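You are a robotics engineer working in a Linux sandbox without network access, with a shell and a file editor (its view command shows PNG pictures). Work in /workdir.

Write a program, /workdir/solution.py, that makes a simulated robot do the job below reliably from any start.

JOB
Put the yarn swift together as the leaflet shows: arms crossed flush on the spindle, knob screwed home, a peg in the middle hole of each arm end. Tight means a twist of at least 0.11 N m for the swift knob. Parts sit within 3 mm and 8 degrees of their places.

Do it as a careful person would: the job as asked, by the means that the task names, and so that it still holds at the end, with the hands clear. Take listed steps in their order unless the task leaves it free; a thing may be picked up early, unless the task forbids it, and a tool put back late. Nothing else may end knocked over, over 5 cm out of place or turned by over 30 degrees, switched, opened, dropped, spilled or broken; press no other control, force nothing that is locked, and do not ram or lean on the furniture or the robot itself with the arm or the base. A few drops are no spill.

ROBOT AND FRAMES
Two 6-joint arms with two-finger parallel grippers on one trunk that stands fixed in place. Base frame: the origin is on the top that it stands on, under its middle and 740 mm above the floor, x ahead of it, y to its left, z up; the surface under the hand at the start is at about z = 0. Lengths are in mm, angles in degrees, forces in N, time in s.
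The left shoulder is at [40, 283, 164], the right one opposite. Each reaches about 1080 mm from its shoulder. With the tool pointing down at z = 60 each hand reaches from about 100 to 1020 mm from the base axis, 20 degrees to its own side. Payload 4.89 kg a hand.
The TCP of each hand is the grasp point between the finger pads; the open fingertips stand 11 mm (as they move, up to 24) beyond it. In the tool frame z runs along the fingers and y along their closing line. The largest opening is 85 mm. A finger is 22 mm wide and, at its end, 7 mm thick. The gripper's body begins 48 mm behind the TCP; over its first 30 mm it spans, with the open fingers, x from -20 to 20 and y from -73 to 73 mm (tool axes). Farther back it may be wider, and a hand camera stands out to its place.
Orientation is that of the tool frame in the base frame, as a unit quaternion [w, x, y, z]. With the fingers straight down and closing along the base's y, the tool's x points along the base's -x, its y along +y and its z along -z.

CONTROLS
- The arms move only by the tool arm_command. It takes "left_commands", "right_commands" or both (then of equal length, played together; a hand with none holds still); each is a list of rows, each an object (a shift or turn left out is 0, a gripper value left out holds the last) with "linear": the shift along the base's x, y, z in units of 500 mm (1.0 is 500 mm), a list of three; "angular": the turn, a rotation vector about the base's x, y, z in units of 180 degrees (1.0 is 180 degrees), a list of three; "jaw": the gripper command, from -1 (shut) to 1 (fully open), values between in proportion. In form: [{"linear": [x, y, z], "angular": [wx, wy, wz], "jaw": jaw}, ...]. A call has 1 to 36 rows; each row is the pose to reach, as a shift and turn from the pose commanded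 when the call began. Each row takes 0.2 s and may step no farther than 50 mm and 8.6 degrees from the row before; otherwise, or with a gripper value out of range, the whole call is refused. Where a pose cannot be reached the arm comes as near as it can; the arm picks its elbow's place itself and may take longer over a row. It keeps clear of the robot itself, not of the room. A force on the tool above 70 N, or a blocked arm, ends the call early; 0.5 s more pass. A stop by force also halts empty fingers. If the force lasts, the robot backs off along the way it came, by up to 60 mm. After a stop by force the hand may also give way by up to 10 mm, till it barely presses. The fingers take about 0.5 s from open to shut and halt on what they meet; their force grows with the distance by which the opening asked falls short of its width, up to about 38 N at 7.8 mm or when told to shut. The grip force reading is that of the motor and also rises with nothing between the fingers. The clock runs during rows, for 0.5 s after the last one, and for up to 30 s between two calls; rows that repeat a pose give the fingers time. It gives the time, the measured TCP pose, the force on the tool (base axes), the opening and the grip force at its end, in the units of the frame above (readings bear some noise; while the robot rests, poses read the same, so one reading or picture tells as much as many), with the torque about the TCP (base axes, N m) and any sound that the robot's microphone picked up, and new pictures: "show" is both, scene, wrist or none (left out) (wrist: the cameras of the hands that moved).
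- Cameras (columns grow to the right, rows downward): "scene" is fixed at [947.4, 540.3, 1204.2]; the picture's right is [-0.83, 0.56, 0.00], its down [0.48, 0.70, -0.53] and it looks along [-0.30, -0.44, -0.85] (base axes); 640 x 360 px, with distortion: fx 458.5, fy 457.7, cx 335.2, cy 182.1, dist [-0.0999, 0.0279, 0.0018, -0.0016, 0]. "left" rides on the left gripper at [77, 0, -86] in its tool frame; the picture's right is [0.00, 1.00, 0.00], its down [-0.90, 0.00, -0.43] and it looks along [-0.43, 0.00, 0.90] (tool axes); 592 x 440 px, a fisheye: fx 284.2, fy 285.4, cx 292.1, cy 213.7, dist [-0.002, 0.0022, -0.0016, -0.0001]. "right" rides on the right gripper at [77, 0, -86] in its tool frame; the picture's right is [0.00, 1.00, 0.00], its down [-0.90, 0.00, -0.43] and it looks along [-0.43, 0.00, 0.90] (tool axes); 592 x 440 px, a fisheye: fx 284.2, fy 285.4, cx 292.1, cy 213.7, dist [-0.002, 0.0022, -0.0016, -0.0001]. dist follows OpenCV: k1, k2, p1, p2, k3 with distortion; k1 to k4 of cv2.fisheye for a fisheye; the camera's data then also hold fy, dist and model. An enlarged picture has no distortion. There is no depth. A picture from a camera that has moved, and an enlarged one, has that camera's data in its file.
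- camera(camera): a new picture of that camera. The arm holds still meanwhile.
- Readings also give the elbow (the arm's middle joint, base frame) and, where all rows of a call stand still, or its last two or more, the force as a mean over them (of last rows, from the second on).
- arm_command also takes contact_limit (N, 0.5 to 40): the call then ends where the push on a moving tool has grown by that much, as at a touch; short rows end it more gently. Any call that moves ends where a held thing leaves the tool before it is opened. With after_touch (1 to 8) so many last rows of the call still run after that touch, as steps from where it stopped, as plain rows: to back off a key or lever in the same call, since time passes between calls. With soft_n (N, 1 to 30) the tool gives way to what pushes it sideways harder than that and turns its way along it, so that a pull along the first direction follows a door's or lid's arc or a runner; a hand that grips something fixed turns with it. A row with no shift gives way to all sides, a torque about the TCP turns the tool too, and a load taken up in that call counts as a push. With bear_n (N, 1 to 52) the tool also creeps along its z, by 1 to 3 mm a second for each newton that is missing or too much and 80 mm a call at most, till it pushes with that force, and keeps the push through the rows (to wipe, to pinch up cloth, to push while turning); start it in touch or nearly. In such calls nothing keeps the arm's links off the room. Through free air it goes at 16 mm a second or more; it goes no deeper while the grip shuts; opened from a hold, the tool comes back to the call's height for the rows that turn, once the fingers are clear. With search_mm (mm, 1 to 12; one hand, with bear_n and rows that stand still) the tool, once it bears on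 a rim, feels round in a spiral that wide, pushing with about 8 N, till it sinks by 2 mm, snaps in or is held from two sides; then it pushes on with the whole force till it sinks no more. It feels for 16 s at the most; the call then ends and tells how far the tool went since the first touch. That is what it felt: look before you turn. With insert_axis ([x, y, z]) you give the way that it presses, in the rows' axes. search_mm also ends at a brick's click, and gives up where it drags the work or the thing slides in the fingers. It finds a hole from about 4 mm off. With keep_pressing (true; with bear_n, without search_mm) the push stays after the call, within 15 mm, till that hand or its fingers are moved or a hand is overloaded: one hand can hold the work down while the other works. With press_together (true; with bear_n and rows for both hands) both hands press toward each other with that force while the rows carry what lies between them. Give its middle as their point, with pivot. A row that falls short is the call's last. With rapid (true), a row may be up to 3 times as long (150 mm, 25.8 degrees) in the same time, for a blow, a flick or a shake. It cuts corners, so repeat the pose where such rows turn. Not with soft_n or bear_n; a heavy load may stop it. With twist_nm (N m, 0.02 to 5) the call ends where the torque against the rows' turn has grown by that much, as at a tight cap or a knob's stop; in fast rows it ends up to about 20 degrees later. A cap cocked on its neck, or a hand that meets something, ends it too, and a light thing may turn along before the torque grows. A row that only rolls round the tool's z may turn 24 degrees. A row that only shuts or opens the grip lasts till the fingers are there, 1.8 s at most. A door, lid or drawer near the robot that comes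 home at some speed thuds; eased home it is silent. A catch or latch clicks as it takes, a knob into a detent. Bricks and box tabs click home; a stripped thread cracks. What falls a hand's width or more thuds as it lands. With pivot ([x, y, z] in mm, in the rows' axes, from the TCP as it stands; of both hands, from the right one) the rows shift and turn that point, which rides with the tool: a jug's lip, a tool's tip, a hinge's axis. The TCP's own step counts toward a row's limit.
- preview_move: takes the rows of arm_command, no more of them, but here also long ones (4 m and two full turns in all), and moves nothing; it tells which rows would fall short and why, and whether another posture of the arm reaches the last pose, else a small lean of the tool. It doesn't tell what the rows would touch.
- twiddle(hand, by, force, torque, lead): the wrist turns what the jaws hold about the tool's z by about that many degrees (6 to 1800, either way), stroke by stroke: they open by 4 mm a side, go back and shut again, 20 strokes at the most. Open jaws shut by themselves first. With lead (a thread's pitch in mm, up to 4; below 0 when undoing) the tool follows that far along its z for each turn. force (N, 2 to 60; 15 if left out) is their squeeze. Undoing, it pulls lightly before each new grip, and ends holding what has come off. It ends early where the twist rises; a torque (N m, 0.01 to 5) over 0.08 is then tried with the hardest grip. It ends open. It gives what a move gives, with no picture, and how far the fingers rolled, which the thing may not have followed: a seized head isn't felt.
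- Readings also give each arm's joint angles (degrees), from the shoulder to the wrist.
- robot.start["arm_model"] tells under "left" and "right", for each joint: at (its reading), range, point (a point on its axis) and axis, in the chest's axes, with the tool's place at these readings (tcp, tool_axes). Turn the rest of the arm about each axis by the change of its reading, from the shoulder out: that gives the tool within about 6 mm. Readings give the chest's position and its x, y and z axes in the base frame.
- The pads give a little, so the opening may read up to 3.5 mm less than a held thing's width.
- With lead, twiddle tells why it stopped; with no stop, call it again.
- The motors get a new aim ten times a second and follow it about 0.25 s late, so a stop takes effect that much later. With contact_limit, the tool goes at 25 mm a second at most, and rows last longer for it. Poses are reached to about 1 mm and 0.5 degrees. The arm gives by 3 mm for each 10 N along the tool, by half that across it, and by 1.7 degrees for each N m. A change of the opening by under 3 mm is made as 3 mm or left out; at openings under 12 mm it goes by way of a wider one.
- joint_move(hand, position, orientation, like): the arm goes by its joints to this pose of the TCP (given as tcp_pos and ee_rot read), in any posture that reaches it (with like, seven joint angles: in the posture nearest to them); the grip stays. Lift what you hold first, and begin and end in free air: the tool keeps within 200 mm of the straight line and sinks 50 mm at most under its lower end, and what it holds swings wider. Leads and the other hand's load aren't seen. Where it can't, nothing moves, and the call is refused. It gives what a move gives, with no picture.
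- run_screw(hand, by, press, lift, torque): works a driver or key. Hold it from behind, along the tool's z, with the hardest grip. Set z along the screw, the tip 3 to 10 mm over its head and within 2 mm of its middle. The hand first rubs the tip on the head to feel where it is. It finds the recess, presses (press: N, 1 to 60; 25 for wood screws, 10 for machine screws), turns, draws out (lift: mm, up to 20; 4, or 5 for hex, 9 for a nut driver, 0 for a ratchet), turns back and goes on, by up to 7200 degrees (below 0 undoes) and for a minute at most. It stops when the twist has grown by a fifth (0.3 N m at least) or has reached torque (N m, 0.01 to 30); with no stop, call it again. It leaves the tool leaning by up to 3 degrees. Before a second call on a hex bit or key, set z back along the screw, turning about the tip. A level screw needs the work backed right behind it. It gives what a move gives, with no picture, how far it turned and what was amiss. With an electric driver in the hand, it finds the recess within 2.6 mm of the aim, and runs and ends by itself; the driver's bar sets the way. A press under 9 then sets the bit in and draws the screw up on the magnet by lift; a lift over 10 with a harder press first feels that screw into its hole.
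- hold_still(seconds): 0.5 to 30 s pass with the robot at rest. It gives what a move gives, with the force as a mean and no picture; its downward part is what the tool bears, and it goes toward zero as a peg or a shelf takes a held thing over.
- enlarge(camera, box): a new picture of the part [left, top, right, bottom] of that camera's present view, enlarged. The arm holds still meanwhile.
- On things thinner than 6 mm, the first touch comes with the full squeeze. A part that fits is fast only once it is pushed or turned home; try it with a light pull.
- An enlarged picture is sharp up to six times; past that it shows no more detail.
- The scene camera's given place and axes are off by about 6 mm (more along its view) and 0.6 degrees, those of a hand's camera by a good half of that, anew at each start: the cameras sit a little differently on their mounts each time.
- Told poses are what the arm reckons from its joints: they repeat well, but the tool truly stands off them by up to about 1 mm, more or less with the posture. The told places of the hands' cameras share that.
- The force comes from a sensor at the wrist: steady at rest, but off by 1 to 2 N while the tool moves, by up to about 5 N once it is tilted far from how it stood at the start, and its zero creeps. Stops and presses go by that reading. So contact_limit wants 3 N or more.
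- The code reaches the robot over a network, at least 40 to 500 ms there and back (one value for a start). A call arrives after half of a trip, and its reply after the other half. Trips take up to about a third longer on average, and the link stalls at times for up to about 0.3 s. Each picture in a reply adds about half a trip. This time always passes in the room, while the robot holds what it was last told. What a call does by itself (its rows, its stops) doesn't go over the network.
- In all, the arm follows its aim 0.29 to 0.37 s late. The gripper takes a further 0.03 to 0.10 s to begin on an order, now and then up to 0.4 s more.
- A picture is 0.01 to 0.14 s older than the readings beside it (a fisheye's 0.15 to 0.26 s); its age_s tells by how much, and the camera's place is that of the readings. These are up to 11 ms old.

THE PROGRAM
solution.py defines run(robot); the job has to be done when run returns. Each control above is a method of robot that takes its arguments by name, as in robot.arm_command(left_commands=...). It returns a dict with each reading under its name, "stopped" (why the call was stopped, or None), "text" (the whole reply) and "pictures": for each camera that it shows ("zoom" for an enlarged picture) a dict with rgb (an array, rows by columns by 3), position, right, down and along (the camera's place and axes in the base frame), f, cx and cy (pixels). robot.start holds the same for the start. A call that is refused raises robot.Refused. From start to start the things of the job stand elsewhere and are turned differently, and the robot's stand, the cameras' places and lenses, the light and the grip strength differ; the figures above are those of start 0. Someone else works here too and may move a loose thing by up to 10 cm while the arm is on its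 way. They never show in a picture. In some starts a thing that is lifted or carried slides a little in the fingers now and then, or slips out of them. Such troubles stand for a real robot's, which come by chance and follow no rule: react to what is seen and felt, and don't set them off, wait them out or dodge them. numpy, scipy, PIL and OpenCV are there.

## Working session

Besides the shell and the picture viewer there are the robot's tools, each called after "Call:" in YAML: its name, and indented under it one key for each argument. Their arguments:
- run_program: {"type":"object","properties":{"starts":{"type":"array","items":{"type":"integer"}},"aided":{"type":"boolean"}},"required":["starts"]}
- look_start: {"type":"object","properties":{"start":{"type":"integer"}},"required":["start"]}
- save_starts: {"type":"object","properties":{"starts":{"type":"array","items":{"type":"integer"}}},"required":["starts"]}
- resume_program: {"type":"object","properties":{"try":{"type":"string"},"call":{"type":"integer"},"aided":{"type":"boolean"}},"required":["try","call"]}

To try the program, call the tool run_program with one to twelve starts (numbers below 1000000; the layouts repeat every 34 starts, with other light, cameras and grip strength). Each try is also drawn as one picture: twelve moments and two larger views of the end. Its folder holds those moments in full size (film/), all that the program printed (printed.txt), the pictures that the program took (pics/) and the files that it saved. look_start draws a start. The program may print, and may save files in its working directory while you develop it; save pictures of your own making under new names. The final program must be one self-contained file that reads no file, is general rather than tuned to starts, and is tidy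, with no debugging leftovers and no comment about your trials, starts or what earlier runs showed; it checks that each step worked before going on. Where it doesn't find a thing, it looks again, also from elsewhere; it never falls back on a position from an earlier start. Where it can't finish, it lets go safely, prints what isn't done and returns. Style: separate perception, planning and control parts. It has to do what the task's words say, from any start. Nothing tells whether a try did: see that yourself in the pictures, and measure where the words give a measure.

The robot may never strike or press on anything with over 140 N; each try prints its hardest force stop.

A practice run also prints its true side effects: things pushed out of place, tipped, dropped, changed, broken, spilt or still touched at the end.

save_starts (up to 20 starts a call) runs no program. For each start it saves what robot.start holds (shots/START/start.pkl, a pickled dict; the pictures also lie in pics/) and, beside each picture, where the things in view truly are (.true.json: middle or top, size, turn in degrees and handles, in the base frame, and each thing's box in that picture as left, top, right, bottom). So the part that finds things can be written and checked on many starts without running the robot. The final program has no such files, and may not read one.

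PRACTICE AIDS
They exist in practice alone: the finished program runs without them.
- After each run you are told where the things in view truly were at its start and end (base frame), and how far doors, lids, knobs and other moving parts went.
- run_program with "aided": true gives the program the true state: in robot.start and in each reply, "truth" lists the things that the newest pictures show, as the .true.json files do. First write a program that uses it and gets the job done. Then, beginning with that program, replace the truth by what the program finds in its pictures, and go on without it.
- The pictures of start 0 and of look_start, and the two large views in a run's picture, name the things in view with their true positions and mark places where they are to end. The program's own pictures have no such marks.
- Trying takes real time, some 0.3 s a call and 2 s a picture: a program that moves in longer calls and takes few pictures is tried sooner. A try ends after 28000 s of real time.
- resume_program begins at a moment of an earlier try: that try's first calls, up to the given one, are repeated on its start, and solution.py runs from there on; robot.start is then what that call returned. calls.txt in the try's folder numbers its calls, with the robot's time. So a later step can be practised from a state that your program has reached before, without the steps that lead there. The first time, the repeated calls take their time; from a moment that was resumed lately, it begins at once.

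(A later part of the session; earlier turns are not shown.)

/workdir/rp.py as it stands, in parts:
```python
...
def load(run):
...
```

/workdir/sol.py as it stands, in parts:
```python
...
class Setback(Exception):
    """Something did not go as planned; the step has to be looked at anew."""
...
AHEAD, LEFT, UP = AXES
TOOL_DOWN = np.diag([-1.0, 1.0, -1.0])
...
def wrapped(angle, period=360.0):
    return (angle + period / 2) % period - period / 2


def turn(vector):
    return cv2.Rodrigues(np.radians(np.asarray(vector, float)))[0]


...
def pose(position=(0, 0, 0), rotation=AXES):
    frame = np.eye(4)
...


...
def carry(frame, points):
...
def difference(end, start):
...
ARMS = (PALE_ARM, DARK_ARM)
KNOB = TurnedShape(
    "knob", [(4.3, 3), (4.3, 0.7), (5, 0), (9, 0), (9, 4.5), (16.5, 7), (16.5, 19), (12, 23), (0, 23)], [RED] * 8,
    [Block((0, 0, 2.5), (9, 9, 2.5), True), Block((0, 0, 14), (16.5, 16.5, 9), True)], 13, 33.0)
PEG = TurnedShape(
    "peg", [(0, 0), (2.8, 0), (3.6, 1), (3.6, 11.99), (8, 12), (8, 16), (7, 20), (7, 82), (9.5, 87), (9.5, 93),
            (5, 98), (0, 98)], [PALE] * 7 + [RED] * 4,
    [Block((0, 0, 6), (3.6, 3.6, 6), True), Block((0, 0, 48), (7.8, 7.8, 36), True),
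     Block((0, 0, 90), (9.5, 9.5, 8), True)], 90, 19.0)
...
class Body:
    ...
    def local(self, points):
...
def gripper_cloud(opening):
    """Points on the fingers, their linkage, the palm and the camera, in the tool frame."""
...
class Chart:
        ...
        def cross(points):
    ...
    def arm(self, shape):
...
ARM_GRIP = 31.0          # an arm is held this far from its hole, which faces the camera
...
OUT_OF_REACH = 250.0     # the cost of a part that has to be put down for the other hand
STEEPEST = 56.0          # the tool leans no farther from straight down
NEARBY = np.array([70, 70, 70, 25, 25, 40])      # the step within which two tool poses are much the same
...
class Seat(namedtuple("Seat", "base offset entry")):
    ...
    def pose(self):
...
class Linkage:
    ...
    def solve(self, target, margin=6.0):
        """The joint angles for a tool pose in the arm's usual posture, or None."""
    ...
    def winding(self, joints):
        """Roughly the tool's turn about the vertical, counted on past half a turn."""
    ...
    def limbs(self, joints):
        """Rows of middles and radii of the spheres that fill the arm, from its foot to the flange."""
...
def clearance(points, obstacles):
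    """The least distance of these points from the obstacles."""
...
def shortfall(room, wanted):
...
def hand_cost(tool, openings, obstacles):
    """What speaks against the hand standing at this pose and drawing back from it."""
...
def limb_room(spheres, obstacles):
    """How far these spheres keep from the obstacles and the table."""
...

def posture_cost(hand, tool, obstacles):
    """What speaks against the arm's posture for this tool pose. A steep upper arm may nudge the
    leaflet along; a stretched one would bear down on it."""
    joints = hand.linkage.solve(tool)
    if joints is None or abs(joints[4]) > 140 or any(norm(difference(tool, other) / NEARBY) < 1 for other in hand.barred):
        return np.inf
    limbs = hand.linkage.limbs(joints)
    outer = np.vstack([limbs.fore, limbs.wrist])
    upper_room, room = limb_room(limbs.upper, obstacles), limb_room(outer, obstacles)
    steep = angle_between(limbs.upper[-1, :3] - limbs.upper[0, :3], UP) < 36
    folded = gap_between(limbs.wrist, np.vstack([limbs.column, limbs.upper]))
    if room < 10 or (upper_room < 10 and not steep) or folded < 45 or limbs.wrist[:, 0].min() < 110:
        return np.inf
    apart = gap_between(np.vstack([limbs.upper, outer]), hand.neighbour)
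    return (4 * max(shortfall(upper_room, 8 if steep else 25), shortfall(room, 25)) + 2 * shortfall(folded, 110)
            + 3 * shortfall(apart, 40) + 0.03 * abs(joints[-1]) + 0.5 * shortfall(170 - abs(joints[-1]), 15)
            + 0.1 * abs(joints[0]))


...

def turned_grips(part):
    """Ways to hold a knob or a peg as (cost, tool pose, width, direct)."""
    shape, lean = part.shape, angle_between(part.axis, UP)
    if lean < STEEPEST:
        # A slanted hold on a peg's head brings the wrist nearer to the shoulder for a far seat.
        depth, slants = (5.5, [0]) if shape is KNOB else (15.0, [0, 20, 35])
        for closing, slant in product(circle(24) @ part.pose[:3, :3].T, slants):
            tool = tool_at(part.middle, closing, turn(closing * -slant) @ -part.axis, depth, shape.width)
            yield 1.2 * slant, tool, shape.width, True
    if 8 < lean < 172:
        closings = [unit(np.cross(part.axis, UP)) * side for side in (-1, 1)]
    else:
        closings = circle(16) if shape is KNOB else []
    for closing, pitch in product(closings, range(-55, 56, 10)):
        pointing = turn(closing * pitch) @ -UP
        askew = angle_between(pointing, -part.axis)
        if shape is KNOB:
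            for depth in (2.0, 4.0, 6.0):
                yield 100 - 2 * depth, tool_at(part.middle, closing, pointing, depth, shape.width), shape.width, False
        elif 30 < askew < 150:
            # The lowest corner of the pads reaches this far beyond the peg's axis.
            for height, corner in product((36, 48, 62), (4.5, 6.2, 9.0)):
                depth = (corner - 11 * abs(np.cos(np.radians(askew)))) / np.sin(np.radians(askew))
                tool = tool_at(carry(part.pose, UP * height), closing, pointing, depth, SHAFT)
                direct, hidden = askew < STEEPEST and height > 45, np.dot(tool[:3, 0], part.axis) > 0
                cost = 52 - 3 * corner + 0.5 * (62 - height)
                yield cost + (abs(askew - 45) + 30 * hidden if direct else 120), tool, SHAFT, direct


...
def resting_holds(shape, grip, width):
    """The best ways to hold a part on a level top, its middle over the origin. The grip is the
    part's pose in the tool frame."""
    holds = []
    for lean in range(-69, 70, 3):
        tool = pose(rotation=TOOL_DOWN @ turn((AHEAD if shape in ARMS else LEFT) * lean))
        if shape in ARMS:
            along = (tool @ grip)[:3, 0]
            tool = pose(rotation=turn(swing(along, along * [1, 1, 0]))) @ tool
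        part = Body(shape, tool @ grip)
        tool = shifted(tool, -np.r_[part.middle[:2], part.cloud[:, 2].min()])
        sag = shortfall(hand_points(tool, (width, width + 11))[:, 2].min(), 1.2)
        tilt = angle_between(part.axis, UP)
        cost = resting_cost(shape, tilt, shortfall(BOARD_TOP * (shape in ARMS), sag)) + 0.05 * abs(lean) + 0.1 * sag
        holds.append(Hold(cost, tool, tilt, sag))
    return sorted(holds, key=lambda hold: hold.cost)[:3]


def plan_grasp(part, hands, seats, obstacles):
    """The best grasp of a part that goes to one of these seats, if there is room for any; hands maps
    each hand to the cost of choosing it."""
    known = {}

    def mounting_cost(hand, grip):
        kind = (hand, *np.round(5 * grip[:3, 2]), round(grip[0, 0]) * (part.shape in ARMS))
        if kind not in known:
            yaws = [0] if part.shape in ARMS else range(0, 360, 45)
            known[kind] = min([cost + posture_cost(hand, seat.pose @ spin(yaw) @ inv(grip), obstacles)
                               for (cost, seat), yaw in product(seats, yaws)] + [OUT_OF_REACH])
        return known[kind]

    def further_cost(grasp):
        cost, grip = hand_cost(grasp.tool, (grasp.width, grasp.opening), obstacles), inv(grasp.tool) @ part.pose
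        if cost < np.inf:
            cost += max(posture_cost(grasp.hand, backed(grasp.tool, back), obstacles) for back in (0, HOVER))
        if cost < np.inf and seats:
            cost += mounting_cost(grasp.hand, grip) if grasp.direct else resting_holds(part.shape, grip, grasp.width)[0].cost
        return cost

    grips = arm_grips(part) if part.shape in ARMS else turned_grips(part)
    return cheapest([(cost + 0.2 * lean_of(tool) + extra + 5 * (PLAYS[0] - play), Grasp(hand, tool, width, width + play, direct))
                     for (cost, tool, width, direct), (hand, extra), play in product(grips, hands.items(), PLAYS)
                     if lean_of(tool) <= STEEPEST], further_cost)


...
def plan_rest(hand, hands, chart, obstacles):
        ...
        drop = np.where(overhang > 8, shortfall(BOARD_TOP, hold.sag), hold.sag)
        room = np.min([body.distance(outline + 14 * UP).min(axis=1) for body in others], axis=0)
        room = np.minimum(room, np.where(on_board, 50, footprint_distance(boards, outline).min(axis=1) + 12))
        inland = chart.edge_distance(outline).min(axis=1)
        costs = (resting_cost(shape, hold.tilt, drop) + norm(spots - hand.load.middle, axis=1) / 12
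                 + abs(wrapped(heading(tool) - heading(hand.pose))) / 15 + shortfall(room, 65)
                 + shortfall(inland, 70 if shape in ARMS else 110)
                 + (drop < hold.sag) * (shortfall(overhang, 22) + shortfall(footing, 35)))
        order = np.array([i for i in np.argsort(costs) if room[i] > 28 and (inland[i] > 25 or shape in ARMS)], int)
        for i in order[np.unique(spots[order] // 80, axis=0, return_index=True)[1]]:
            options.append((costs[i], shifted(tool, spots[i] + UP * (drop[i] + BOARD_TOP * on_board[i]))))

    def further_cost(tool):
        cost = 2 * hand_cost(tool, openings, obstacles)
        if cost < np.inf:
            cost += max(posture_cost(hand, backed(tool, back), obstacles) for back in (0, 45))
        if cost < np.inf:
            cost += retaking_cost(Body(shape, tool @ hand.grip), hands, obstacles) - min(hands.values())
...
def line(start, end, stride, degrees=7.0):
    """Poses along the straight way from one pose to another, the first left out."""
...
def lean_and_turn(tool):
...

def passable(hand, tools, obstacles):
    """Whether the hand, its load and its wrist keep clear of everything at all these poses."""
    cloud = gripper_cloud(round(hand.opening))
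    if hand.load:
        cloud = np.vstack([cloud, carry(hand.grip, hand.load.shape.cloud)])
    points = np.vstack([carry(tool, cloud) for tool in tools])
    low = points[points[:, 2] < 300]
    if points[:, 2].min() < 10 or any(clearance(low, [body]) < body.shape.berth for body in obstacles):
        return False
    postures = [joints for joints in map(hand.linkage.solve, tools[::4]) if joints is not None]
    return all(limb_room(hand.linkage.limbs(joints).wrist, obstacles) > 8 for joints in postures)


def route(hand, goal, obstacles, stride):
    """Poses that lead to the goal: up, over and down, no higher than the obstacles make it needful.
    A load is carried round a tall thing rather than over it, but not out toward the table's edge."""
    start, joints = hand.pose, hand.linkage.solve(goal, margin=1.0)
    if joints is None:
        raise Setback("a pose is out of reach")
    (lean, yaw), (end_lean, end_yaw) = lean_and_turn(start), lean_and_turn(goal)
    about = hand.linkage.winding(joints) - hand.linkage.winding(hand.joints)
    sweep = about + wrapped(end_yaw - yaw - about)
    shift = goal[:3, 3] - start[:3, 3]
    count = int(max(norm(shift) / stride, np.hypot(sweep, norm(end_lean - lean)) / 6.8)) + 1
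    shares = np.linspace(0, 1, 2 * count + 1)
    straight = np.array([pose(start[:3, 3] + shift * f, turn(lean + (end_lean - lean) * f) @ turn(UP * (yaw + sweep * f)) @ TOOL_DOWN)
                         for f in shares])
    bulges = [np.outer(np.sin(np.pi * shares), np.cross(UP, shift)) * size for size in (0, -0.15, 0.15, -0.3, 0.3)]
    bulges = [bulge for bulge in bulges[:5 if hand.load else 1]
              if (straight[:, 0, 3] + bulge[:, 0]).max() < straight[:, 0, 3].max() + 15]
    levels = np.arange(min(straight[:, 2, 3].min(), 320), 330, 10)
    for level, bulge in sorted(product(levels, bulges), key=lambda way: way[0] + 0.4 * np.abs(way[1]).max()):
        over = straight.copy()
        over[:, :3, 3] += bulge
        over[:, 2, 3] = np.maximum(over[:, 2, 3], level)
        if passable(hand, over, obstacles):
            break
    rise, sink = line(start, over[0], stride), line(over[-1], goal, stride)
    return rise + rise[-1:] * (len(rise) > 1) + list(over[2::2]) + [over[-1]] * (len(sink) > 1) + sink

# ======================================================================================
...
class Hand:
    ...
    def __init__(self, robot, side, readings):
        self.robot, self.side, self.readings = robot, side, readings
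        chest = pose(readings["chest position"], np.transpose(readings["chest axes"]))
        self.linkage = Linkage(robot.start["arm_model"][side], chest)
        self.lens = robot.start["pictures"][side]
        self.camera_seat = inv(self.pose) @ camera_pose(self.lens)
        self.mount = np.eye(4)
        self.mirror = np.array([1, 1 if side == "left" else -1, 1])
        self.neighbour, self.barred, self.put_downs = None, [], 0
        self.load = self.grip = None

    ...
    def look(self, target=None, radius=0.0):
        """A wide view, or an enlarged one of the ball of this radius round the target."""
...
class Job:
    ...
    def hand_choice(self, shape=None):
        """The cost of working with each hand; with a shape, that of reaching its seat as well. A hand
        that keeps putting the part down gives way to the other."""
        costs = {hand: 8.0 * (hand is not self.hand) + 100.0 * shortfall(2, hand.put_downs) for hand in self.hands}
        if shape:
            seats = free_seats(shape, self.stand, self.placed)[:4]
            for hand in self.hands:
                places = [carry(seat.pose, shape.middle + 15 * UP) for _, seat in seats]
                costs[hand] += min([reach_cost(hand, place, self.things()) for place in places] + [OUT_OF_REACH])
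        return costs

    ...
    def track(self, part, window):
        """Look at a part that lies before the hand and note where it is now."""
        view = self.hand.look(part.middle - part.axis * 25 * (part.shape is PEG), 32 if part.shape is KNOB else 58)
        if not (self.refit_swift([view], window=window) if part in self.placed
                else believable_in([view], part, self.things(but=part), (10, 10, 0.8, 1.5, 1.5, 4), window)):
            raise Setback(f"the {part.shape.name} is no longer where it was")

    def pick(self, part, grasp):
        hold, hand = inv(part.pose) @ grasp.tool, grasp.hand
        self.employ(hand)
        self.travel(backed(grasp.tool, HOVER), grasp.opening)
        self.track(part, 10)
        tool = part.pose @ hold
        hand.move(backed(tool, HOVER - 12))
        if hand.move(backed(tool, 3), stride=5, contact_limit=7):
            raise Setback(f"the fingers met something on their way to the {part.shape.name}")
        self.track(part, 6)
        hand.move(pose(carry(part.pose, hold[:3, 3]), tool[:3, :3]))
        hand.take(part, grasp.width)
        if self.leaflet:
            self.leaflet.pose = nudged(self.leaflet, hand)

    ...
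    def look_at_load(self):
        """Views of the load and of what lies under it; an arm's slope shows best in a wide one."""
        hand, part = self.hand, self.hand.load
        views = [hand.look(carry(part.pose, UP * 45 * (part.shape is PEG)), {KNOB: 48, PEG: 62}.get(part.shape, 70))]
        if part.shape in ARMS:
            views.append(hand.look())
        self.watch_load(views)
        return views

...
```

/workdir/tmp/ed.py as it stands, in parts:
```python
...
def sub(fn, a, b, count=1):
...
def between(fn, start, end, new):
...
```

```bash
cd /workdir && cat tmp/ed.py; cat tmp/u6.py; cat t7.py; cat t10.py; cat t9.py; cat t8.py; cat src/hook.py src/drop.py src/roll.py src/force.py; cat build.py; cat sm.py; cat seg.sh
```

```text
import re
def sub(fn, a, b, count=1):
    s=open(fn).read()
    assert s.count(a)>=1, (fn, a[:60])
    assert count!=1 or s.count(a)==1, ('multi', fn, a[:60])
    open(fn,'w').write(s.replace(a,b))
def between(fn, start, end, new):
    s=open(fn).read()
    assert s.count(start)==1, ('start', s.count(start), start)
    i=s.index(start); j=s.index(end, i+len(start)) if end else len(s)
    open(fn,'w').write(s[:i]+new+s[j:])
A,B,C,D,H=['/workdir/src/'+n for n in ('a_model.py','b_see.py','c_plan.py','d_ctl.py','hook.py')]
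import sys; sys.path.insert(0,'/workdir')
import os; os.chdir('/workdir')
from cs import *
J=world(2); h=J.hand=J.hands[0]
part=[b for b in J.loose if b.shape is PALE_ARM][0]
t=pose((381.6,-291.8,68.1),turn(UP*-179)@TOOL_DOWN); h.load=part; part.pose=shifted(part.pose,22*UP); h.grip=inv(t)@part.pose; put(h,t,28)
goal=pose((355.4,457.9,54),turn([-66,-1,0])@turn(UP*179)@TOOL_DOWN)
P=S.passable
def spy(hand,tools,ob):
    r=P(hand,tools,ob)
    if tools[len(tools)//2][0,3]>360 and tools[len(tools)//2][0,3]<375:
        cloud=np.vstack([gripper_cloud(28),carry(hand.grip,hand.load.shape.cloud)]); pts=np.vstack([carry(t,cloud) for t in tools])
        js=[hand.linkage.solve(t) for t in tools[::4]]
        print(round(tools[5][2,3]),r,[(b.shape.name,round(clearance(pts,[b]))) for b in ob if clearance(pts,[b])<b.shape.berth],min(round(limb_room(hand.linkage.limbs(j).wrist,ob)) for j in js if j is not None),sum(j is None for j in js),max(min(posture_cost(hand,t,ob),999) for t in tools[::4]).__round__())
    return r
S.passable=spy
r=route(h,goal,J.things(),25)
print(min(p[0,3] for p in r))
from t6 import *
import time
class FC:
    GRID=Chart.GRID
    def edge_distance(s,p): return np.maximum(0,np.minimum(np.minimum(720-p[...,0],p[...,0]-160),np.minimum(p[...,1]+635,558-p[...,1])))
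def world(s):
    J=job(s); T=[t for k in range(s,140,34) if os.path.exists(f'shots/{k}') for t in truth(k)]
    seen=set(); J.chart=FC(); LF=pickle.load(open('leaflets.pkl','rb')); T+=[LF[s]] if s in LF else []
    for t in T:
        n,c,y=t['name'],np.array(t['centre'],float),t['yaw']; key=(n,tuple((c//15).tolist()) if n=='swift peg' else 0)
        if key in seen: continue
        seen.add(key)
        if 'leaflet' in n: J.leaflet=Body(LEAFLET,pose((*c[:2],0))@spin(y-90)@pose((96,0,0)))
        elif 'board' in n: J.boards.append(Body(Shape('board',[Block(UP*9,np.array(t['size'])/2)]),pose((*c[:2],0))@spin(y)))
        elif 'stand' in n: J.stand=Body(STAND,pose((*c[:2],0))@spin(y))
        elif n=='pale arm': J.loose.append(Body(PALE_ARM,pose(c)@spin(y)))
        elif n=='dark arm': J.loose.append(Body(DARK_ARM,pose(c)@spin(y)))
        elif n=='swift knob': J.loose.append(Body(KNOB,pose(c-[0,0,11.5])))
        elif n=='swift peg': J.loose.append(Body(PEG,pose(c-[0,0,49])))
    J.leaflet=J.leaflet or Body(LEAFLET,pose((256,0,0)))
    return J
def put(h,tool,w):
    j=h.linkage.solve(tool,1.0); full=np.array(h.readings[h.side+'_joint angles']); full[h.linkage.used]=j
    h.readings.update({h.side+'_tcp_pos':tool[:3,3],h.side+'_ee_rot':np.roll(Rotation.from_matrix(tool[:3,:3]).as_quat(),1),h.side+'_joint angles':full,h.side+'_width':w})
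    if h.load: h.load.pose=tool@h.grip
def grab(J,part):
    g=plan_grasp(part,J.hand_choice(),free_seats(part.shape,J.stand,J.placed),J.things(but=part)); J.hand=h=g.hand; put(h,g.tool,g.width); h.load=part; h.grip=inv(g.tool)@part.pose
    old=J.leaflet.pose; J.leaflet.pose=nudged(J.leaflet,h); put(h,backed(g.tool,22),g.width)
    return g,norm(old[:3,3]-J.leaflet.position)
if __name__=='__main__':
  for s in range(34):
    J=world(s); out=[]
    for shape in ARMS:
        part=[b for b in J.loose if b.shape is shape][0]
        g,push=grab(J,part); h=J.hand
        seat=plan_mount(h,free_seats(shape,J.stand,J.placed),J.things())
        r=route(h,shifted(seat.pose,UP*(seat.entry+(28 if shape is DARK_ARM else 18)))@inv(h.grip),J.things(),25)
        out.append(f'{shape.name[:4]} {h.side[0]} push{push:.0f} z{max(p[2,3] for p in r):.0f} a{wrapped(heading(seat.pose)-heading(J.stand.pose),90):.0f}')
        part.pose=seat.pose; h.load=None; J.placed.append(part); J.loose.remove(part)
    print(s,*out,sep=' | ')
"""upside-down arms in every layout"""
from t9 import *
for s in range(int(sys.argv[1]),34,2):
  out=[]
  for n in (0,1):
    rng=np.random.default_rng(s); J=placed_world(s,n,rng); shape=ORDER[n]
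    part=[b for b in J.loose if b.shape is shape][0]; src=part.pose
    while True:
        part.pose=src; fallen(J,part,rng)
        if part.axis[2]<-.9: break
    out.append(recover(J,part))
  print(s,*out,end=' | ',flush=True)
"""recovery planning on random fallen parts: python3 t9.py seed count"""
from t8 import *
def placed_world(s,n,rng):
    J=world(s); st=J.stand
    for shape in ORDER[:n]:
        part=min([b for b in J.loose if b.shape is shape],key=lambda b:norm(b.position-st.position))
        seats=free_seats(shape,st,J.placed); seat=seats[0][1] if shape is not PEG else seats[rng.integers(len(seats))][1]
        part.pose=shifted(seat.pose,-UP*7.5*(shape is KNOB)); J.placed.append(part); J.loose.remove(part)
    return J
def lay(shape,rng,p,z0):
    yaw=rng.uniform(0,360)
    if shape is PEG: return pose((*p[:2],z0+8.6))@spin(yaw)@pose(rotation=turn(LEFT*89))@pose(-UP*55)
    if shape is KNOB:
        k=rng.integers(3); return pose((*p[:2],z0+(13,10,16.5)[k]))@spin(yaw)@pose(rotation=turn(LEFT*(0,180,90)[k]))@pose(-UP*13)
    k=rng.integers(4); return pose((*p[:2],z0+(9,14)[k%2]))@spin(yaw)@pose(rotation=turn(AHEAD*90*k))
def fallen(J,part,rng):
    src=part.middle; ob=J.things(but=part)
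    while True:
        p=src+(J.stand.position-src)*rng.uniform(0,1.3)+rng.normal(0,50,3); p[2]=0
        on=footprint_distance(J.boards,p[None])[0]<-15
        part.pose=lay(part.shape,rng,p,18*on)
        free=lambda:clearance(part.cloud+0.3*UP,ob)>0 and J.chart.edge_distance(part.middle)>30
        if not free(): continue
        if part.shape is PEG and not on and rng.random()<.6:
            way=unit(np.cross(part.axis,UP))*rng.choice([-1,1]); piv=None
            for i in range(90):
                old=part.pose; part.pose=shifted(old,way*1.5)
                if not free():
                    part.pose=old; c=part.cloud; d=np.min([b.distance(c+way*2+0.3*UP) for b in ob],axis=0); piv=c[d.argmin()]; break
            if piv is not None:
                sg=np.sign(np.cross(carry(part.pose,UP*55)-piv,way)[2]); part.pose=shifted(part.pose,-way*.8)
                for i in range(40):
                    old=part.pose; part.pose=motion(np.r_[0,0,0,0,0,sg*1.5],piv)@old
                    if not free(): part.pose=old; break
        return
def settle(J,part):
    z0=18*(footprint_distance(J.boards,part.middle[None])[0]<0); t=angle_between(part.axis,UP)
    if part.shape in ARMS:
        t+=2*max(0,part.cloud[:,2].min()-z0-.5)*(t>95)+0; goal=0 if t<50 else 90 if t<119 else 180; al=part.pose[:3,0]
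        R=min((turn(al*a)@part.pose[:3,:3] for a in np.arange(-90,91,1.)),key=lambda R:abs(angle_between(R[:,2],UP)-goal)+.01*norm(R-part.pose[:3,:3]))
        part.pose=pose(part.position,R)
    else:
        ax=UP if t<22 else -UP if t>150 else unit(part.axis*[1,1,0]); part.pose=motion(np.r_[0,0,0,swing(part.axis,ax)],part.middle)@part.pose
    part.pose=shifted(part.pose,UP*(z0-part.cloud[:,2].min()))
def recover(J,part):
    out=''
    for n in range(12):
        seats=free_seats(part.shape,J.stand,J.placed)
        g=plan_grasp(part,J.hand_choice(),seats,J.things(but=part))
        if g is None:
            d=plan_drag(part,J.hand_choice(),J.things(but=part))
            if d is None: return out+'X'
            out+='d'; part.pose=shifted(part.pose,d[2]*(24 if part.shape is PEG else 45)); continue
        J.hand=h=g.hand; h.load=part; h.grip=inv(g.tool)@part.pose; put(h,backed(g.tool,22),g.width)
        if g.direct:
            try: plan_mount(h,seats,J.things()); return out+'M'
            except Setback: out+='m'
        h.put_downs+=1
        try: t=plan_rest(h,J.hand_choice(part.shape),J.chart,J.things())
        except Setback: return out+'R'
        put(h,t,g.width); h.load=None; settle(J,part); out+=h.side[0]
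    return out+'?'
if __name__=='__main__':
    ims=[]
    for k in range(int(sys.argv[1]),int(sys.argv[2])):
        rng=np.random.default_rng(k); s=int(rng.integers(34)); n=int(rng.choice([0,1,2,2,3,4,5,6,6]))
        J=placed_world(s,n,rng); shape=ORDER[n]
        part=min([b for b in J.loose if b.shape is shape],key=lambda b:norm(b.position-J.stand.position))
        fallen(J,part,rng); t0=time.time(); tilt=angle_between(part.axis,UP); r=recover(J,part)
        print(f'{k}:{shape.name[0]}{n}/{tilt:.0f}:{r}({time.time()-t0:.0f})',end=' ',flush=True)
"""whole-job planning over all layouts"""
from cs import *
def step(J,shape):
    part=min([b for b in J.loose if b.shape is shape],key=lambda b:norm(b.position-J.stand.position))
    g,push=grab(J,part); h=J.hand
    seat=plan_mount(h,free_seats(shape,J.stand,J.placed),J.things())
    goal=shifted(seat.pose,UP*(seat.entry+(28 if shape is DARK_ARM else 18)))@inv(h.grip)
    r=route(h,goal,J.things(),25); pc=posture_cost(h,seat.pose@inv(h.grip),J.things())
    put(h,seat.pose@inv(h.grip),g.width); J.leaflet.pose=nudged(J.leaflet,h); put(h,goal,g.width)
    part.pose=shifted(seat.pose,-UP*7.5*(shape is KNOB)); h.load=None; J.placed.append(part); J.loose.remove(part)
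    return f'{shape.name[0]}{h.side[0].upper()}{"" if g.direct else "i"}'+(f'/{lean_of(g.tool):.0f}' if lean_of(g.tool)>3 else '')+(f' push{push:.0f}' if push>1 else '')+f' z{max(p[2,3] for p in r):.0f}'+(f' c{pc:.0f}' if pc>25 else '')
def fill(J):
    while sum(b.shape is PEG for b in J.loose)<4: J.loose.append(Body(PEG,pose(J.boards[0].position+[7*len(J.loose),0,6])))
if __name__=='__main__':
  for s in range(int(sys.argv[1]),34,2):
    J=world(s); out=[]
    for shape in ORDER:
        try: out.append(step(J,shape))
        except Exception as e: out.append(f'{shape.name} {e!r}'[:50]); break
    print(s,*out,sep='|')


# ---- development hook ----
import pickle as _pk, time as _tm, traceback as _tb
_LIMIT = 99999
np.set_printoptions(suppress=True)
_NOTE = set(); _LOG = []; _TR = []; _run = run; _T0 = _tm.time()
def _ps(T): return f'{T[:3,3].round(2)} h{heading(T):.1f} t{swing(UP,T[:3,2])[:2].round(1)}'
class _Rec:
    def __init__(s, r):
        s.r = r; s.start = r.start; s.Refused = r.Refused; _LOG.append(('start', {}, s.pack(r.start)))
    def pack(s, rep):
        rep = dict(rep)
        if rep.get('pictures'):
            rep['pictures'] = {k: dict(p, rgb=None) for k, p in rep['pictures'].items()}
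        return rep
    def __getattr__(s, name):
        def call(**k):
            if len(_LOG) > _LIMIT: raise KeyboardInterrupt
            try: rep = getattr(s.r, name)(**k)
            except s.Refused as e:
                _LOG.append((name, k, str(e))); _TR.append(f'#{len(_LOG)-1} REFUSED {e}'); raise
            _LOG.append((name, k, dict(s.pack(rep), real=_tm.time()-_T0)))
            if rep.get('text') and any(w in rep['text'] for w in ('crack', 'leant')): _NOTE.add(rep['text'][max(rep['text'].find('crack'), rep['text'].find('leant'))-25:][:60].replace('\n',' '))
            if name == 'arm_command':
                h = 'left' if 'left_commands' in k else 'right'
                ex = [l.replace('the commanded pose is now the measured one','').replace('since the first touch','')[:200] for l in rep['text'].split('\n') if not l.startswith(('left_', 'right_', 'chest', 'clock')) and 'joints allow' not in l and 'so far' not in l and 'as much as was asked' not in l]
                _TR.append(f"#{len(_LOG)-1} t{rep['clock']} {h[0]} n{len(k[h+'_commands'])} {rep[h+'_tcp_pos']} j6={rep[h+'_joint angles'][6]} F{rep.get(h+'_mean force',rep[h+'_contact_force'])} T{rep[h+'_ft_torque']} w{rep[h+'_width']} g{rep[h+'_grip_force']} {ex if ex else ''}")
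            else:
                _TR.append(f'#{len(_LOG)-1} {name}')
            return rep
        return call
def _trace(owner, name, show=lambda a, r: ''):
    f = owner[name] if isinstance(owner, dict) else getattr(owner, name)
    def g(*a, **k):
        if not isinstance(owner, dict): _TR.append(f'> {name} ' + ' '.join(getattr(getattr(x, 'shape', x), 'name', '') for x in a[1:] if isinstance(x, (Body, Shape))))
        try: r = f(*a, **k)
        except Setback as e:
            _TR.append(f'! {name}: {e}'); raise
        t = show(a, r)
        if t: _TR.append(f'  {name}: {t}')
        return r
    if isinstance(owner, dict): owner[name] = g
    else: setattr(owner, name, g)
_G = globals(); _quiet = [0]
_trace(_G, 'fit', lambda a, m: '' if _quiet[0] else f'{a[0][0].shape.name}x{len(a[0])} {_ps(a[0][0].pose)} o{m.outline:.2f} e{m.edges:.2f} n{m.count}')
_bg = best_guess
def best_guess(body, guesses, views, around, *a):
    _quiet[0] += 1
    try: r = _bg(body, guesses, views, around, *a)
    finally: _quiet[0] -= 1
    m = agreement([body], views, around); _TR.append(f'  best: {body.shape.name} {_ps(body.pose)} o{m.outline:.2f} e{m.edges:.2f} n{m.count}'); return r
_trace(_G, 'mount_correction', lambda a, r: f'{None if r[0] is None else difference(r[0],np.eye(4)).round(2)} spread {r[1]:.2f}')
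_trace(_G, 'plan_grasp', lambda a, r: 'None' if r is None else f'{r.hand.side} {r.tool[:3,3].round(1)} {[np.round(x) for x in lean_and_turn(r.tool)]} direct {r.direct}')
_trace(_G, 'plan_rest', lambda a, r: f'{r[:3,3].round(1)} {[np.round(x) for x in lean_and_turn(r)]}')
_trace(Job, 'survey', lambda a, r: '; '.join(f'{b.shape.name} {b.position.round().astype(int)}' for b in a[0].things()))
_trace(Job, 'watch_load', lambda a, r: _ps(pose(rotation=TOOL_DOWN) @ a[0].hand.grip))
_trace(Job, 'drive', lambda a, r: f'{r} miss {np.round(a[1].miss(a[0].hand.load),2)}')
_trace(_G, 'leaflet_drift', lambda a, r: f'{np.round(r,1)}')
_trace(_G, 'plan_push', lambda a, r: f'{r[0].side} {r[1][:3,3].round()} {r[2][:3,3].round()} {[np.round(x) for x in lean_and_turn(r[1])]}')
_trace(_G, 'plan_drag', lambda a, r: 'None' if r is None else f'{r[0].side} {r[1][:3,3].round()} {[np.round(x) for x in lean_and_turn(r[1])]} way {r[2].round(2)}')
_trace(Job, 'accept', lambda a, r: f'{r}')
for _n in ('mount', 'pick', 'lift', 'put_down', 'align', 'run_down', 'tighten', 'regrip_knob', 'free_hand', 'insert', 'straighten_leaflet', 'review', 'drag', 'turn_cross', 'make_room'): _trace(Job, _n)
def run(robot):
    try: _run(_Rec(robot) if not hasattr(type(robot), 'replay') else robot)
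    except KeyboardInterrupt: print('limit')
    except Exception:
        if hasattr(type(robot), 'replay'): raise
        print(_tb.format_exc()[-900:])
    finally:
        if not hasattr(type(robot), 'replay'):
            open('trace.txt', 'w').write('\n'.join(_TR)); _pk.dump(_LOG, open('rec.pkl', 'wb'))
            print(f'real {_tm.time()-_T0:.0f}s cpu {_tm.process_time():.0f}s calls {len(_LOG)}', sorted(_NOTE)[-2:] or '')

# ---- development: let parts fall on the way, to practise getting them back ----
import sys as _sys
_DROPS = {}; _RNG = [None]; _NDROP = 2; TRIES = 16
_travel = Job.travel
def _dropping(self, tool, opening=None):
    hand = self.hand; n = len(self.placed)
    if _sys._getframe(1).f_code.co_name == 'insert' and hand.load and _DROPS.get(n, 0) < _NDROP:
        if _RNG[0] is None: _RNG[0] = np.random.default_rng(int(abs(self.stand.position.sum()) * 1000))
        _DROPS[n] = _DROPS.get(n, 0) + 1
        poses = route(hand, tool, self.things(), 25.0)
        k = int(_RNG[0].integers(1, max(2, len(poses) - 1)))
        if k > 8:
            hand.follow(poses[:k - 6]); poses = line(hand.pose, poses[k - 6], 45, 8.2) + poses[k - 5:]; k = 6
        poses = poses[:k + 2]
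        steps = [difference(f, hand.pose) for f in poses]
        rows = [{"linear": list(s[:3] / 500), "angular": list(s[3:] / 180)} for s in steps]
        for r in rows[k:]: r['jaw'] = float((hand.opening + 14) / 42.5 - 1)
        _TR.append(f'DROP {hand.load.shape.name} from {hand.load.middle.round()}')
        reply = self.robot.arm_command(**{f"{hand.side}_commands": rows})
        hand.readings.clear(); hand.readings.update(reply)
        hand.load = None; hand.set_jaws(hand.opening + 3)
        raise Setback('dropped')
    return _travel(self, tool, opening)
Job.travel = _dropping
def print(*a, **k):
    if not str(a[0]).startswith('Setback'): __import__('builtins').print(*a, **k)

# ---- development: turn the pale arm upside down first ----
_FLIP = [True]
_rc, _ag = resting_cost, arm_grips
def resting_cost(shape, tilt, drop): return _rc(shape, 180 - tilt if _FLIP[0] else tilt, drop)
def arm_grips(arm):
    if arm.axis[2] < -0.8 and _FLIP[0]: _FLIP[0] = False; _TR.append('FLIPPED')
    return _ag(Body(arm.shape, rolled(arm.pose, 180)) if _FLIP[0] else arm)
_m = Job.mount
def _mnt(self, shape, attempt):
    if self.placed: raise KeyboardInterrupt
    if _FLIP[0]:
        for h in self.hands: h.put_downs = min(h.put_downs, 0) if attempt < 3 else h.put_downs
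    return _m(self, shape, attempt)
Job.mount = _mnt

# ---- development: force the skills that make room ----
_NDROP = 1; _DRAGGED = set()
_plan_grasp = plan_grasp
def plan_grasp(part, hands, seats, obstacles):
    job = _sys._getframe(1).f_locals['self']; n = len(job.placed)
    if seats and _DROPS.get(n) and n not in _DRAGGED and part.cloud[:, 2].max() < 45 and n in (1, 2, 3, 5):
        _DRAGGED.add(n); _TR.append('FORCED'); return None
    return _plan_grasp(part, hands, seats, obstacles)
_mount = Job.mount
def _mounting(self, shape, attempt):
    if len(self.placed) == 6 and 'turn' not in _DRAGGED:
        _DRAGGED.add('turn'); self.survey(self.hand, LOOKOUTS[0]); return self.make_room(None, 0)
    return _mount(self, shape, attempt)
Job.mount = _mounting
import sys,glob
src=''.join(open(f).read() for f in sorted(glob.glob('/workdir/src/[a-d]_*.py')))
open('/workdir/sol.py','w').write(src)
if len(sys.argv)>1:
    extra='' if sys.argv[1]=='final' else ''.join(open(f'/workdir/src/{n}.py').read() for n in sys.argv[1].split('+'))
    if len(sys.argv)>2: extra=extra.replace('_LIMIT = 99999','_LIMIT = '+sys.argv[2])
    open('/workdir/solution.py','w').write(src+extra+''.join('\n'+a+'\n' for a in sys.argv[3:]))
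import sys,glob,re
for d in sorted(glob.glob(f'runs/{sys.argv[1]}*')):
    out=[];n=0;last=None
    for l in open(d+'/trace.txt'):
        l=l.rstrip()
        m=re.match(r'#(\d+)',l)
        if m: n=m[1]
        if l.startswith('> mount'): out.append(f'[{n}]{l[8:12]}')
        elif l.startswith('!'):
            t=l.split(': ',1)[1][:60]
            if t!=last: out.append(f'!{n} {t};')
            last=t
        elif l.startswith('> put_down'): out.append(f'put{n}')
        elif l.startswith('> drag'): out.append(f'drag{n}')
        elif l.startswith('> turn_cross'): out.append(f'turn{n}')
        elif 'leaflet_drift' in l: out.append('drift'+l.split(':')[1])
        elif l.startswith('DROP'): pass
        elif 'plan_push' in l: out.append(f'push{n}')
        elif 'went' in l: out.append('S' if 'sank' in l else 's')
        if m: last=None
    print(d[5:],' '.join(out))
#!/bin/bash
# seg.sh run from to : trace between calls
awk -v a=$2 -v b=$3 '/^#/{n=substr($1,2)+0} n>=a&&n<=b' runs/$1/trace.txt | grep -v -E '^#[0-9]+ (camera|enlarge)|^> watch_load' | sed 's/np.float64//g; s/array//g; s/  */ /g' | cut -c1-${4:-170}
```

```bash
cd /workdir && cat > tmp/e40.py <<'EOF'
from ed import *
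between(C,'def passable(hand, tools, obstacles):',None,'''def passable(hand, tools, obstacles):
    """Whether the hand, its load and its wrist keep clear of everything at all these poses."""
    cloud = gripper_cloud(round(hand.opening))
    if hand.load:
        cloud = np.vstack([cloud, carry(hand.grip, hand.load.shape.cloud)])
    points = np.vstack([carry(tool, cloud) for tool in tools])
    low = points[points[:, 2] < 300]
    if points[:, 2].min() < 10 or any(clearance(low, [body]) < body.shape.berth for body in obstacles):
        return False
    postures = [joints for joints in map(hand.linkage.solve, tools[::4]) if joints is not None]
    return all(limb_room(hand.linkage.limbs(joints).wrist, obstacles) > 8 for joints in postures)


def bulges(hand, straight):
    """Sideways offsets for a straight way. A load is carried round a tall thing rather than over it,
    but not out toward the table's edge, unless it would come too near the robot."""
    arch = np.sin(np.linspace(0, np.pi, len(straight)))[:, None]
    if not hand.load:
        return [arch * 0 * UP]
    places = straight[:, :3, 3]
    rears = np.array([carry(tool @ hand.grip, hand.load.shape.cloud)[:, 0].min() for tool in straight])
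    forward = min((shortfall(rears, TRUNK_FRONT) / np.maximum(arch[:, 0], 0.5)).max(), 150.0)
    if forward > 0:
        return [arch * forward * AHEAD]
    aside = np.cross(UP, places[-1] - places[0])
    offsets = [arch * aside * size / max(1, norm(aside) / 400) for size in (0, -0.15, 0.15, -0.3, 0.3)]
    return [offset for offset in offsets
            if (places + offset)[:, 0].max() < places[:, 0].max() + 15 and (rears + offset[:, 0]).min() >= TRUNK_FRONT]


def route(hand, goal, obstacles, stride):
    """Poses that lead to the goal: up, over and down, no higher than the obstacles make it needful."""
    start, joints = hand.pose, hand.linkage.solve(goal, margin=1.0)
    if joints is None:
        raise Setback("a pose is out of reach")
    (lean, yaw), (end_lean, end_yaw) = lean_and_turn(start), lean_and_turn(goal)
    about = hand.linkage.winding(joints) - hand.linkage.winding(hand.joints)
    sweep = about + wrapped(end_yaw - yaw - about)
    shift = goal[:3, 3] - start[:3, 3]
    count = int(max(norm(shift) / stride, np.hypot(sweep, norm(end_lean - lean)) / 6.8)) + 1
    straight = np.array([pose(start[:3, 3] + shift * share,
                              turn(lean + (end_lean - lean) * share) @ turn(UP * (yaw + sweep * share)) @ TOOL_DOWN)
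                         for share in np.linspace(0, 1, 2 * count + 1)])
    levels = np.arange(min(straight[:, 2, 3].min(), 320), 420, 10)
    for level, bulge in sorted(product(levels, bulges(hand, straight)), key=lambda way: way[0] + 0.4 * np.abs(way[1]).max()):
        over = straight.copy()
        over[:, :3, 3] += bulge
        over[:, 2, 3] = np.maximum(over[:, 2, 3], level)
        if passable(hand, over, obstacles):
            break
    rise, sink = line(start, over[0], stride), line(over[-1], goal, stride)
    return rise + rise[-1:] * (len(rise) > 1) + list(over[2::2]) + [over[-1]] * (len(sink) > 1) + sink
''')
sub(C,'STEEPEST = 56.0 ','TRUNK_FRONT = 150.0      # a load keeps ahead of this x, clear of the robot itself\nSTEEPEST = 56.0 ')
sub(C,'''        order = np.array([i for i in np.argsort(costs) if room[i] > 28 and (inland[i] > 25 or shape in ARMS)], int)
''','''        fits = (room > 28) & ((inland > 25) | (shape in ARMS)) & (outline[..., 0].min(axis=1) > TRUNK_FRONT)
        order = np.array([i for i in np.argsort(costs) if fits[i]], int)
''')
sub(C,'''    return sorted(holds, key=lambda hold: hold.cost)[:3]
''','''    return sorted(holds, key=lambda hold: hold.cost)[:3] + [holds[len(holds) // 2]]
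''')
sub(C,'''    """The best ways to hold a part on a level top, its middle over the origin. The grip is the
    part's pose in the tool frame."""''','''    """The best ways to hold a part on a level top, its middle over the origin, and last the way with
    the tool upright. The grip is the part's pose in the tool frame."""''')
# repeated grasps
sub(C,'''def posture_cost(hand, tool, obstacles):''','''def much_like(tool, others):
    """How many of the other tool poses are much the same as this one."""
    return sum(norm(difference(tool, other) / NEARBY) < 1 for other in others)


def posture_cost(hand, tool, obstacles):''')
sub(C,'''abs(joints[4]) > 140 or any(norm(difference(tool, other) / NEARBY) < 1 for other in hand.barred):''','''abs(joints[4]) > 140 or much_like(tool, hand.barred):''')
sub(C,'''    each hand to the cost of choosing it."""
    known = {}''','''    each hand to the cost of choosing it. A grasp that has failed more than once grows dearer."""
    known = {}''')
sub(C,'''        cost, grip = hand_cost(grasp.tool, (grasp.width, grasp.opening), obstacles), inv(grasp.tool) @ part.pose
''','''        cost, grip = hand_cost(grasp.tool, (grasp.width, grasp.opening), obstacles), inv(grasp.tool) @ part.pose
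        cost += 30 * shortfall(1, much_like(grasp.tool, grasp.hand.tried))
''')
sub(C,'''def turned_grips(part):''','''def sight_point(part, tool, height):
    """Where the camera is aimed at a part: this high on a peg, and near the fingers on an arm."""
    if part.shape in ARMS:
        along = part.local(carry(tool, AHEAD * ARM_GRIP))[0]
        return carry(part.pose, AHEAD * np.sign(along) * shortfall(15, abs(along)))
    return carry(part.pose, UP * height) if part.shape is PEG else part.middle


def turned_grips(part):''')
sub(D,'self.neighbour, self.barred, self.put_downs = None, [], 0','self.neighbour, self.barred, self.tried, self.put_downs = None, [], [], 0')
sub(D,'''        for hand in self.hands:
            hand.put_downs = 0
''','''        for hand in self.hands:
            hand.tried, hand.put_downs = [], 0
''')
sub(D,'''        hold, hand = inv(part.pose) @ grasp.tool, grasp.hand
''','''        hold, hand = inv(part.pose) @ grasp.tool, grasp.hand
        hand.tried.append(grasp.tool)
''')
sub(D,'''        view = self.hand.look(part.middle - part.axis * 25 * (part.shape is PEG), 32 if part.shape is KNOB else 58)
''','''        view = self.hand.look(sight_point(part, self.hand.pose, 65), 32 if part.shape is KNOB else 58)
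''')
sub(D,'''        views = [hand.look(carry(part.pose, UP * 45 * (part.shape is PEG)), {KNOB: 48, PEG: 62}.get(part.shape, 70))]
''','''        target = part.position if part.shape is KNOB else sight_point(part, hand.pose, 45)
        views = [hand.look(target, {KNOB: 48, PEG: 62}.get(part.shape, 70))]
''')
EOF
cd tmp && python3 e40.py && cd .. && python3 build.py && (python3 t8.py 0 > tmp/o0.txt & python3 t8.py 1 > tmp/o1.txt; wait; cat tmp/o0.txt tmp/o1.txt | sort -n | cut -c1-150)
```

```text
0|pR z108|dR z116|kL z111|pL z167|pL z167|pL z167|pL z167
1|pR z111|dR z109|kR z111|pR z177|pR z167|pR z167|pR z167
2|pR push17 z108|dR push7 z109|kL z111|pL z167|pL z167|pL z167|pL z167
3|pR z108|dR z109|kL z111|pL z167|pL z167|pL z167|pR/20 z166
4|pR z108|dR z109|kL z111|pL z167|pL z167|pL z167|pR z187
5|pR z108|dR z109|kL push21 z111|pL z167|pL z167|pL/20 z175|pR z167
6|pR z108|dR z109|kL z111|pL z177|pL z167|pL z167|pL z167
7|pR z108|dR z109|kL z111|pL z167|pL z167|pL z167|pR z167
8|pL z108|dR push4 z109|kL z111|pL z177|pL z167|pL z167|pL z167
9|pR push35 z178|dR push16 z218|kR z111|pR z167|pR z167|pR z167|pR z167
10|pR z108|dR z109|kL z111|pL z167|pL z197|pL z167|pL z167
11|pR push10 z108|dR push3 z109|kL z141|pL z167|pL z167|pL z167|pL z167
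12|pR z108|dR z109|kL push7 z111|pL z187|pL z167|pL z167|pL z167
13|pR z108|dR z109|kL z111|pL z167|pL z167|pL z167|pR/20 z166
14|pR z108|dR z109|kL z111|pL z167|pL z167|pL z167|pR z177
15|pR z108|dR z109|kL z111|pL z167|pL z167|pL z167|pL/20 z166
16|pR z108|dR z109|kL push17 z111|pL z187|pL z167|pL z167|pR z167
17|pR z108|dR z109|kL z111|pL z167|pL z167|pL z167|pR/20 z166
18|pR z108|dR z109|kR z111|pR z197|pR z167|pR z167|pR z167
19|pR z108|dR z109|kL z111|pL z167|pL z167|pL z167|pL/20 z166
20|pR z108|dR z109|kL push3 z111|pL z167|pL z167 c25|pL z167|pL z167
21|pR z108|dR z109|kL z111|pL z167|pL z167|pL z167|pR z167
22|pR z108|dR z109|kRi/25 z109|pR z177|pR z167|pR z167|pR z167
23|pR z108|dR z109|kL push43 z111|pL z167|pL z167|pL z167|pL z167
24|pR z108|dR z109|kLi/45 z121|pR z167|pR/20 z166|pR/20 z166|pR/35 z171
25|pR z108|dR z109|kL z111|pL z167|pL z197 c41|pL z167|pL/20 z166
26|pR z108|dR z109|kL z111|pL z187|pL z167|pL z167|pL z167
27|pR push20 z128|dR push10 z188|kL z111|pL z167|pL z167|pL z167|pL z167
28|pR z108|dR z109|kL z121|pL z167|pL z167|pL z167|pL/20 z166
29|pR push13 z108|dR push7 z109|kL z111|pL z167|pL z167|pL z167|pL z167
30|pR z126|dR z109|kRi/45 z107|pR z177|pR z167|pL z167|pL/20 z166
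31|pR z108|dR z109|kL z111|pL z167|pL z167|pL z167|pL/20 z166
32|pR z108|dR z109|kL z111|pL z167|pL z167|pL z167|pL z167
33|pR z108|dR z109|kL z111|pL z167|pL z167|pL z167|pR z167
```

View /workdir/start0/pics/000_scene.png

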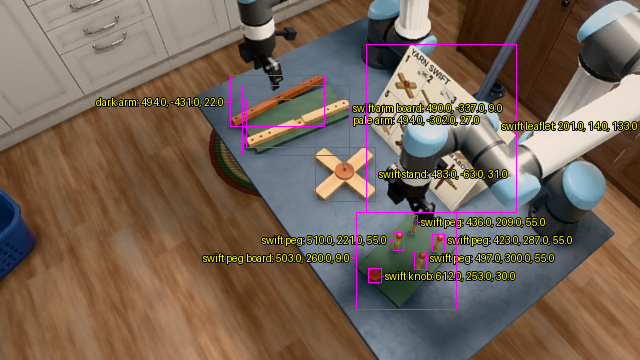

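```bash
cd /workdir && python3 tmp/u6.py | tail -5; (timeout 560 python3 t10.py 0 > tmp/o0.txt & timeout 560 python3 t10.py 1 > tmp/o1.txt; wait; cat tmp/o0.txt; echo; cat tmp/o1.txt)
```

```text
355.4
0 rrM rrM | 2 lllrrM rlllrM | 4 rrM rrM | 6 rrM rrM | 8 llM rrM | 10 rrM rrM | 12 rrM rrM | 14 rrM rrM | 16 rrM rrM | 18 rrM rrM | 20 rrM rrM | 22 rrM rrM | 24 rrM rrM | 26 rrM rrM | 28 rrM rrM | 30 rrM rrM | 32 rrM rrM | 
1 rrM rrM | 3 rrM rrM | 5 rrM rrM | 7 rrM rrM | 9 rrrllM rrrllM | 11 rrrlM rrrlllrlrlrl? | 13 rrM rrM | 15 llM rrM | 17 rrM rrM | 19 rrM rrM | 21 rrM rrM | 23 rrM rrM | 25 rrM rrM | 
```

```bash
cd /workdir && python3 build.py hook+roll 520 && echo ok
```

```text
ok
```

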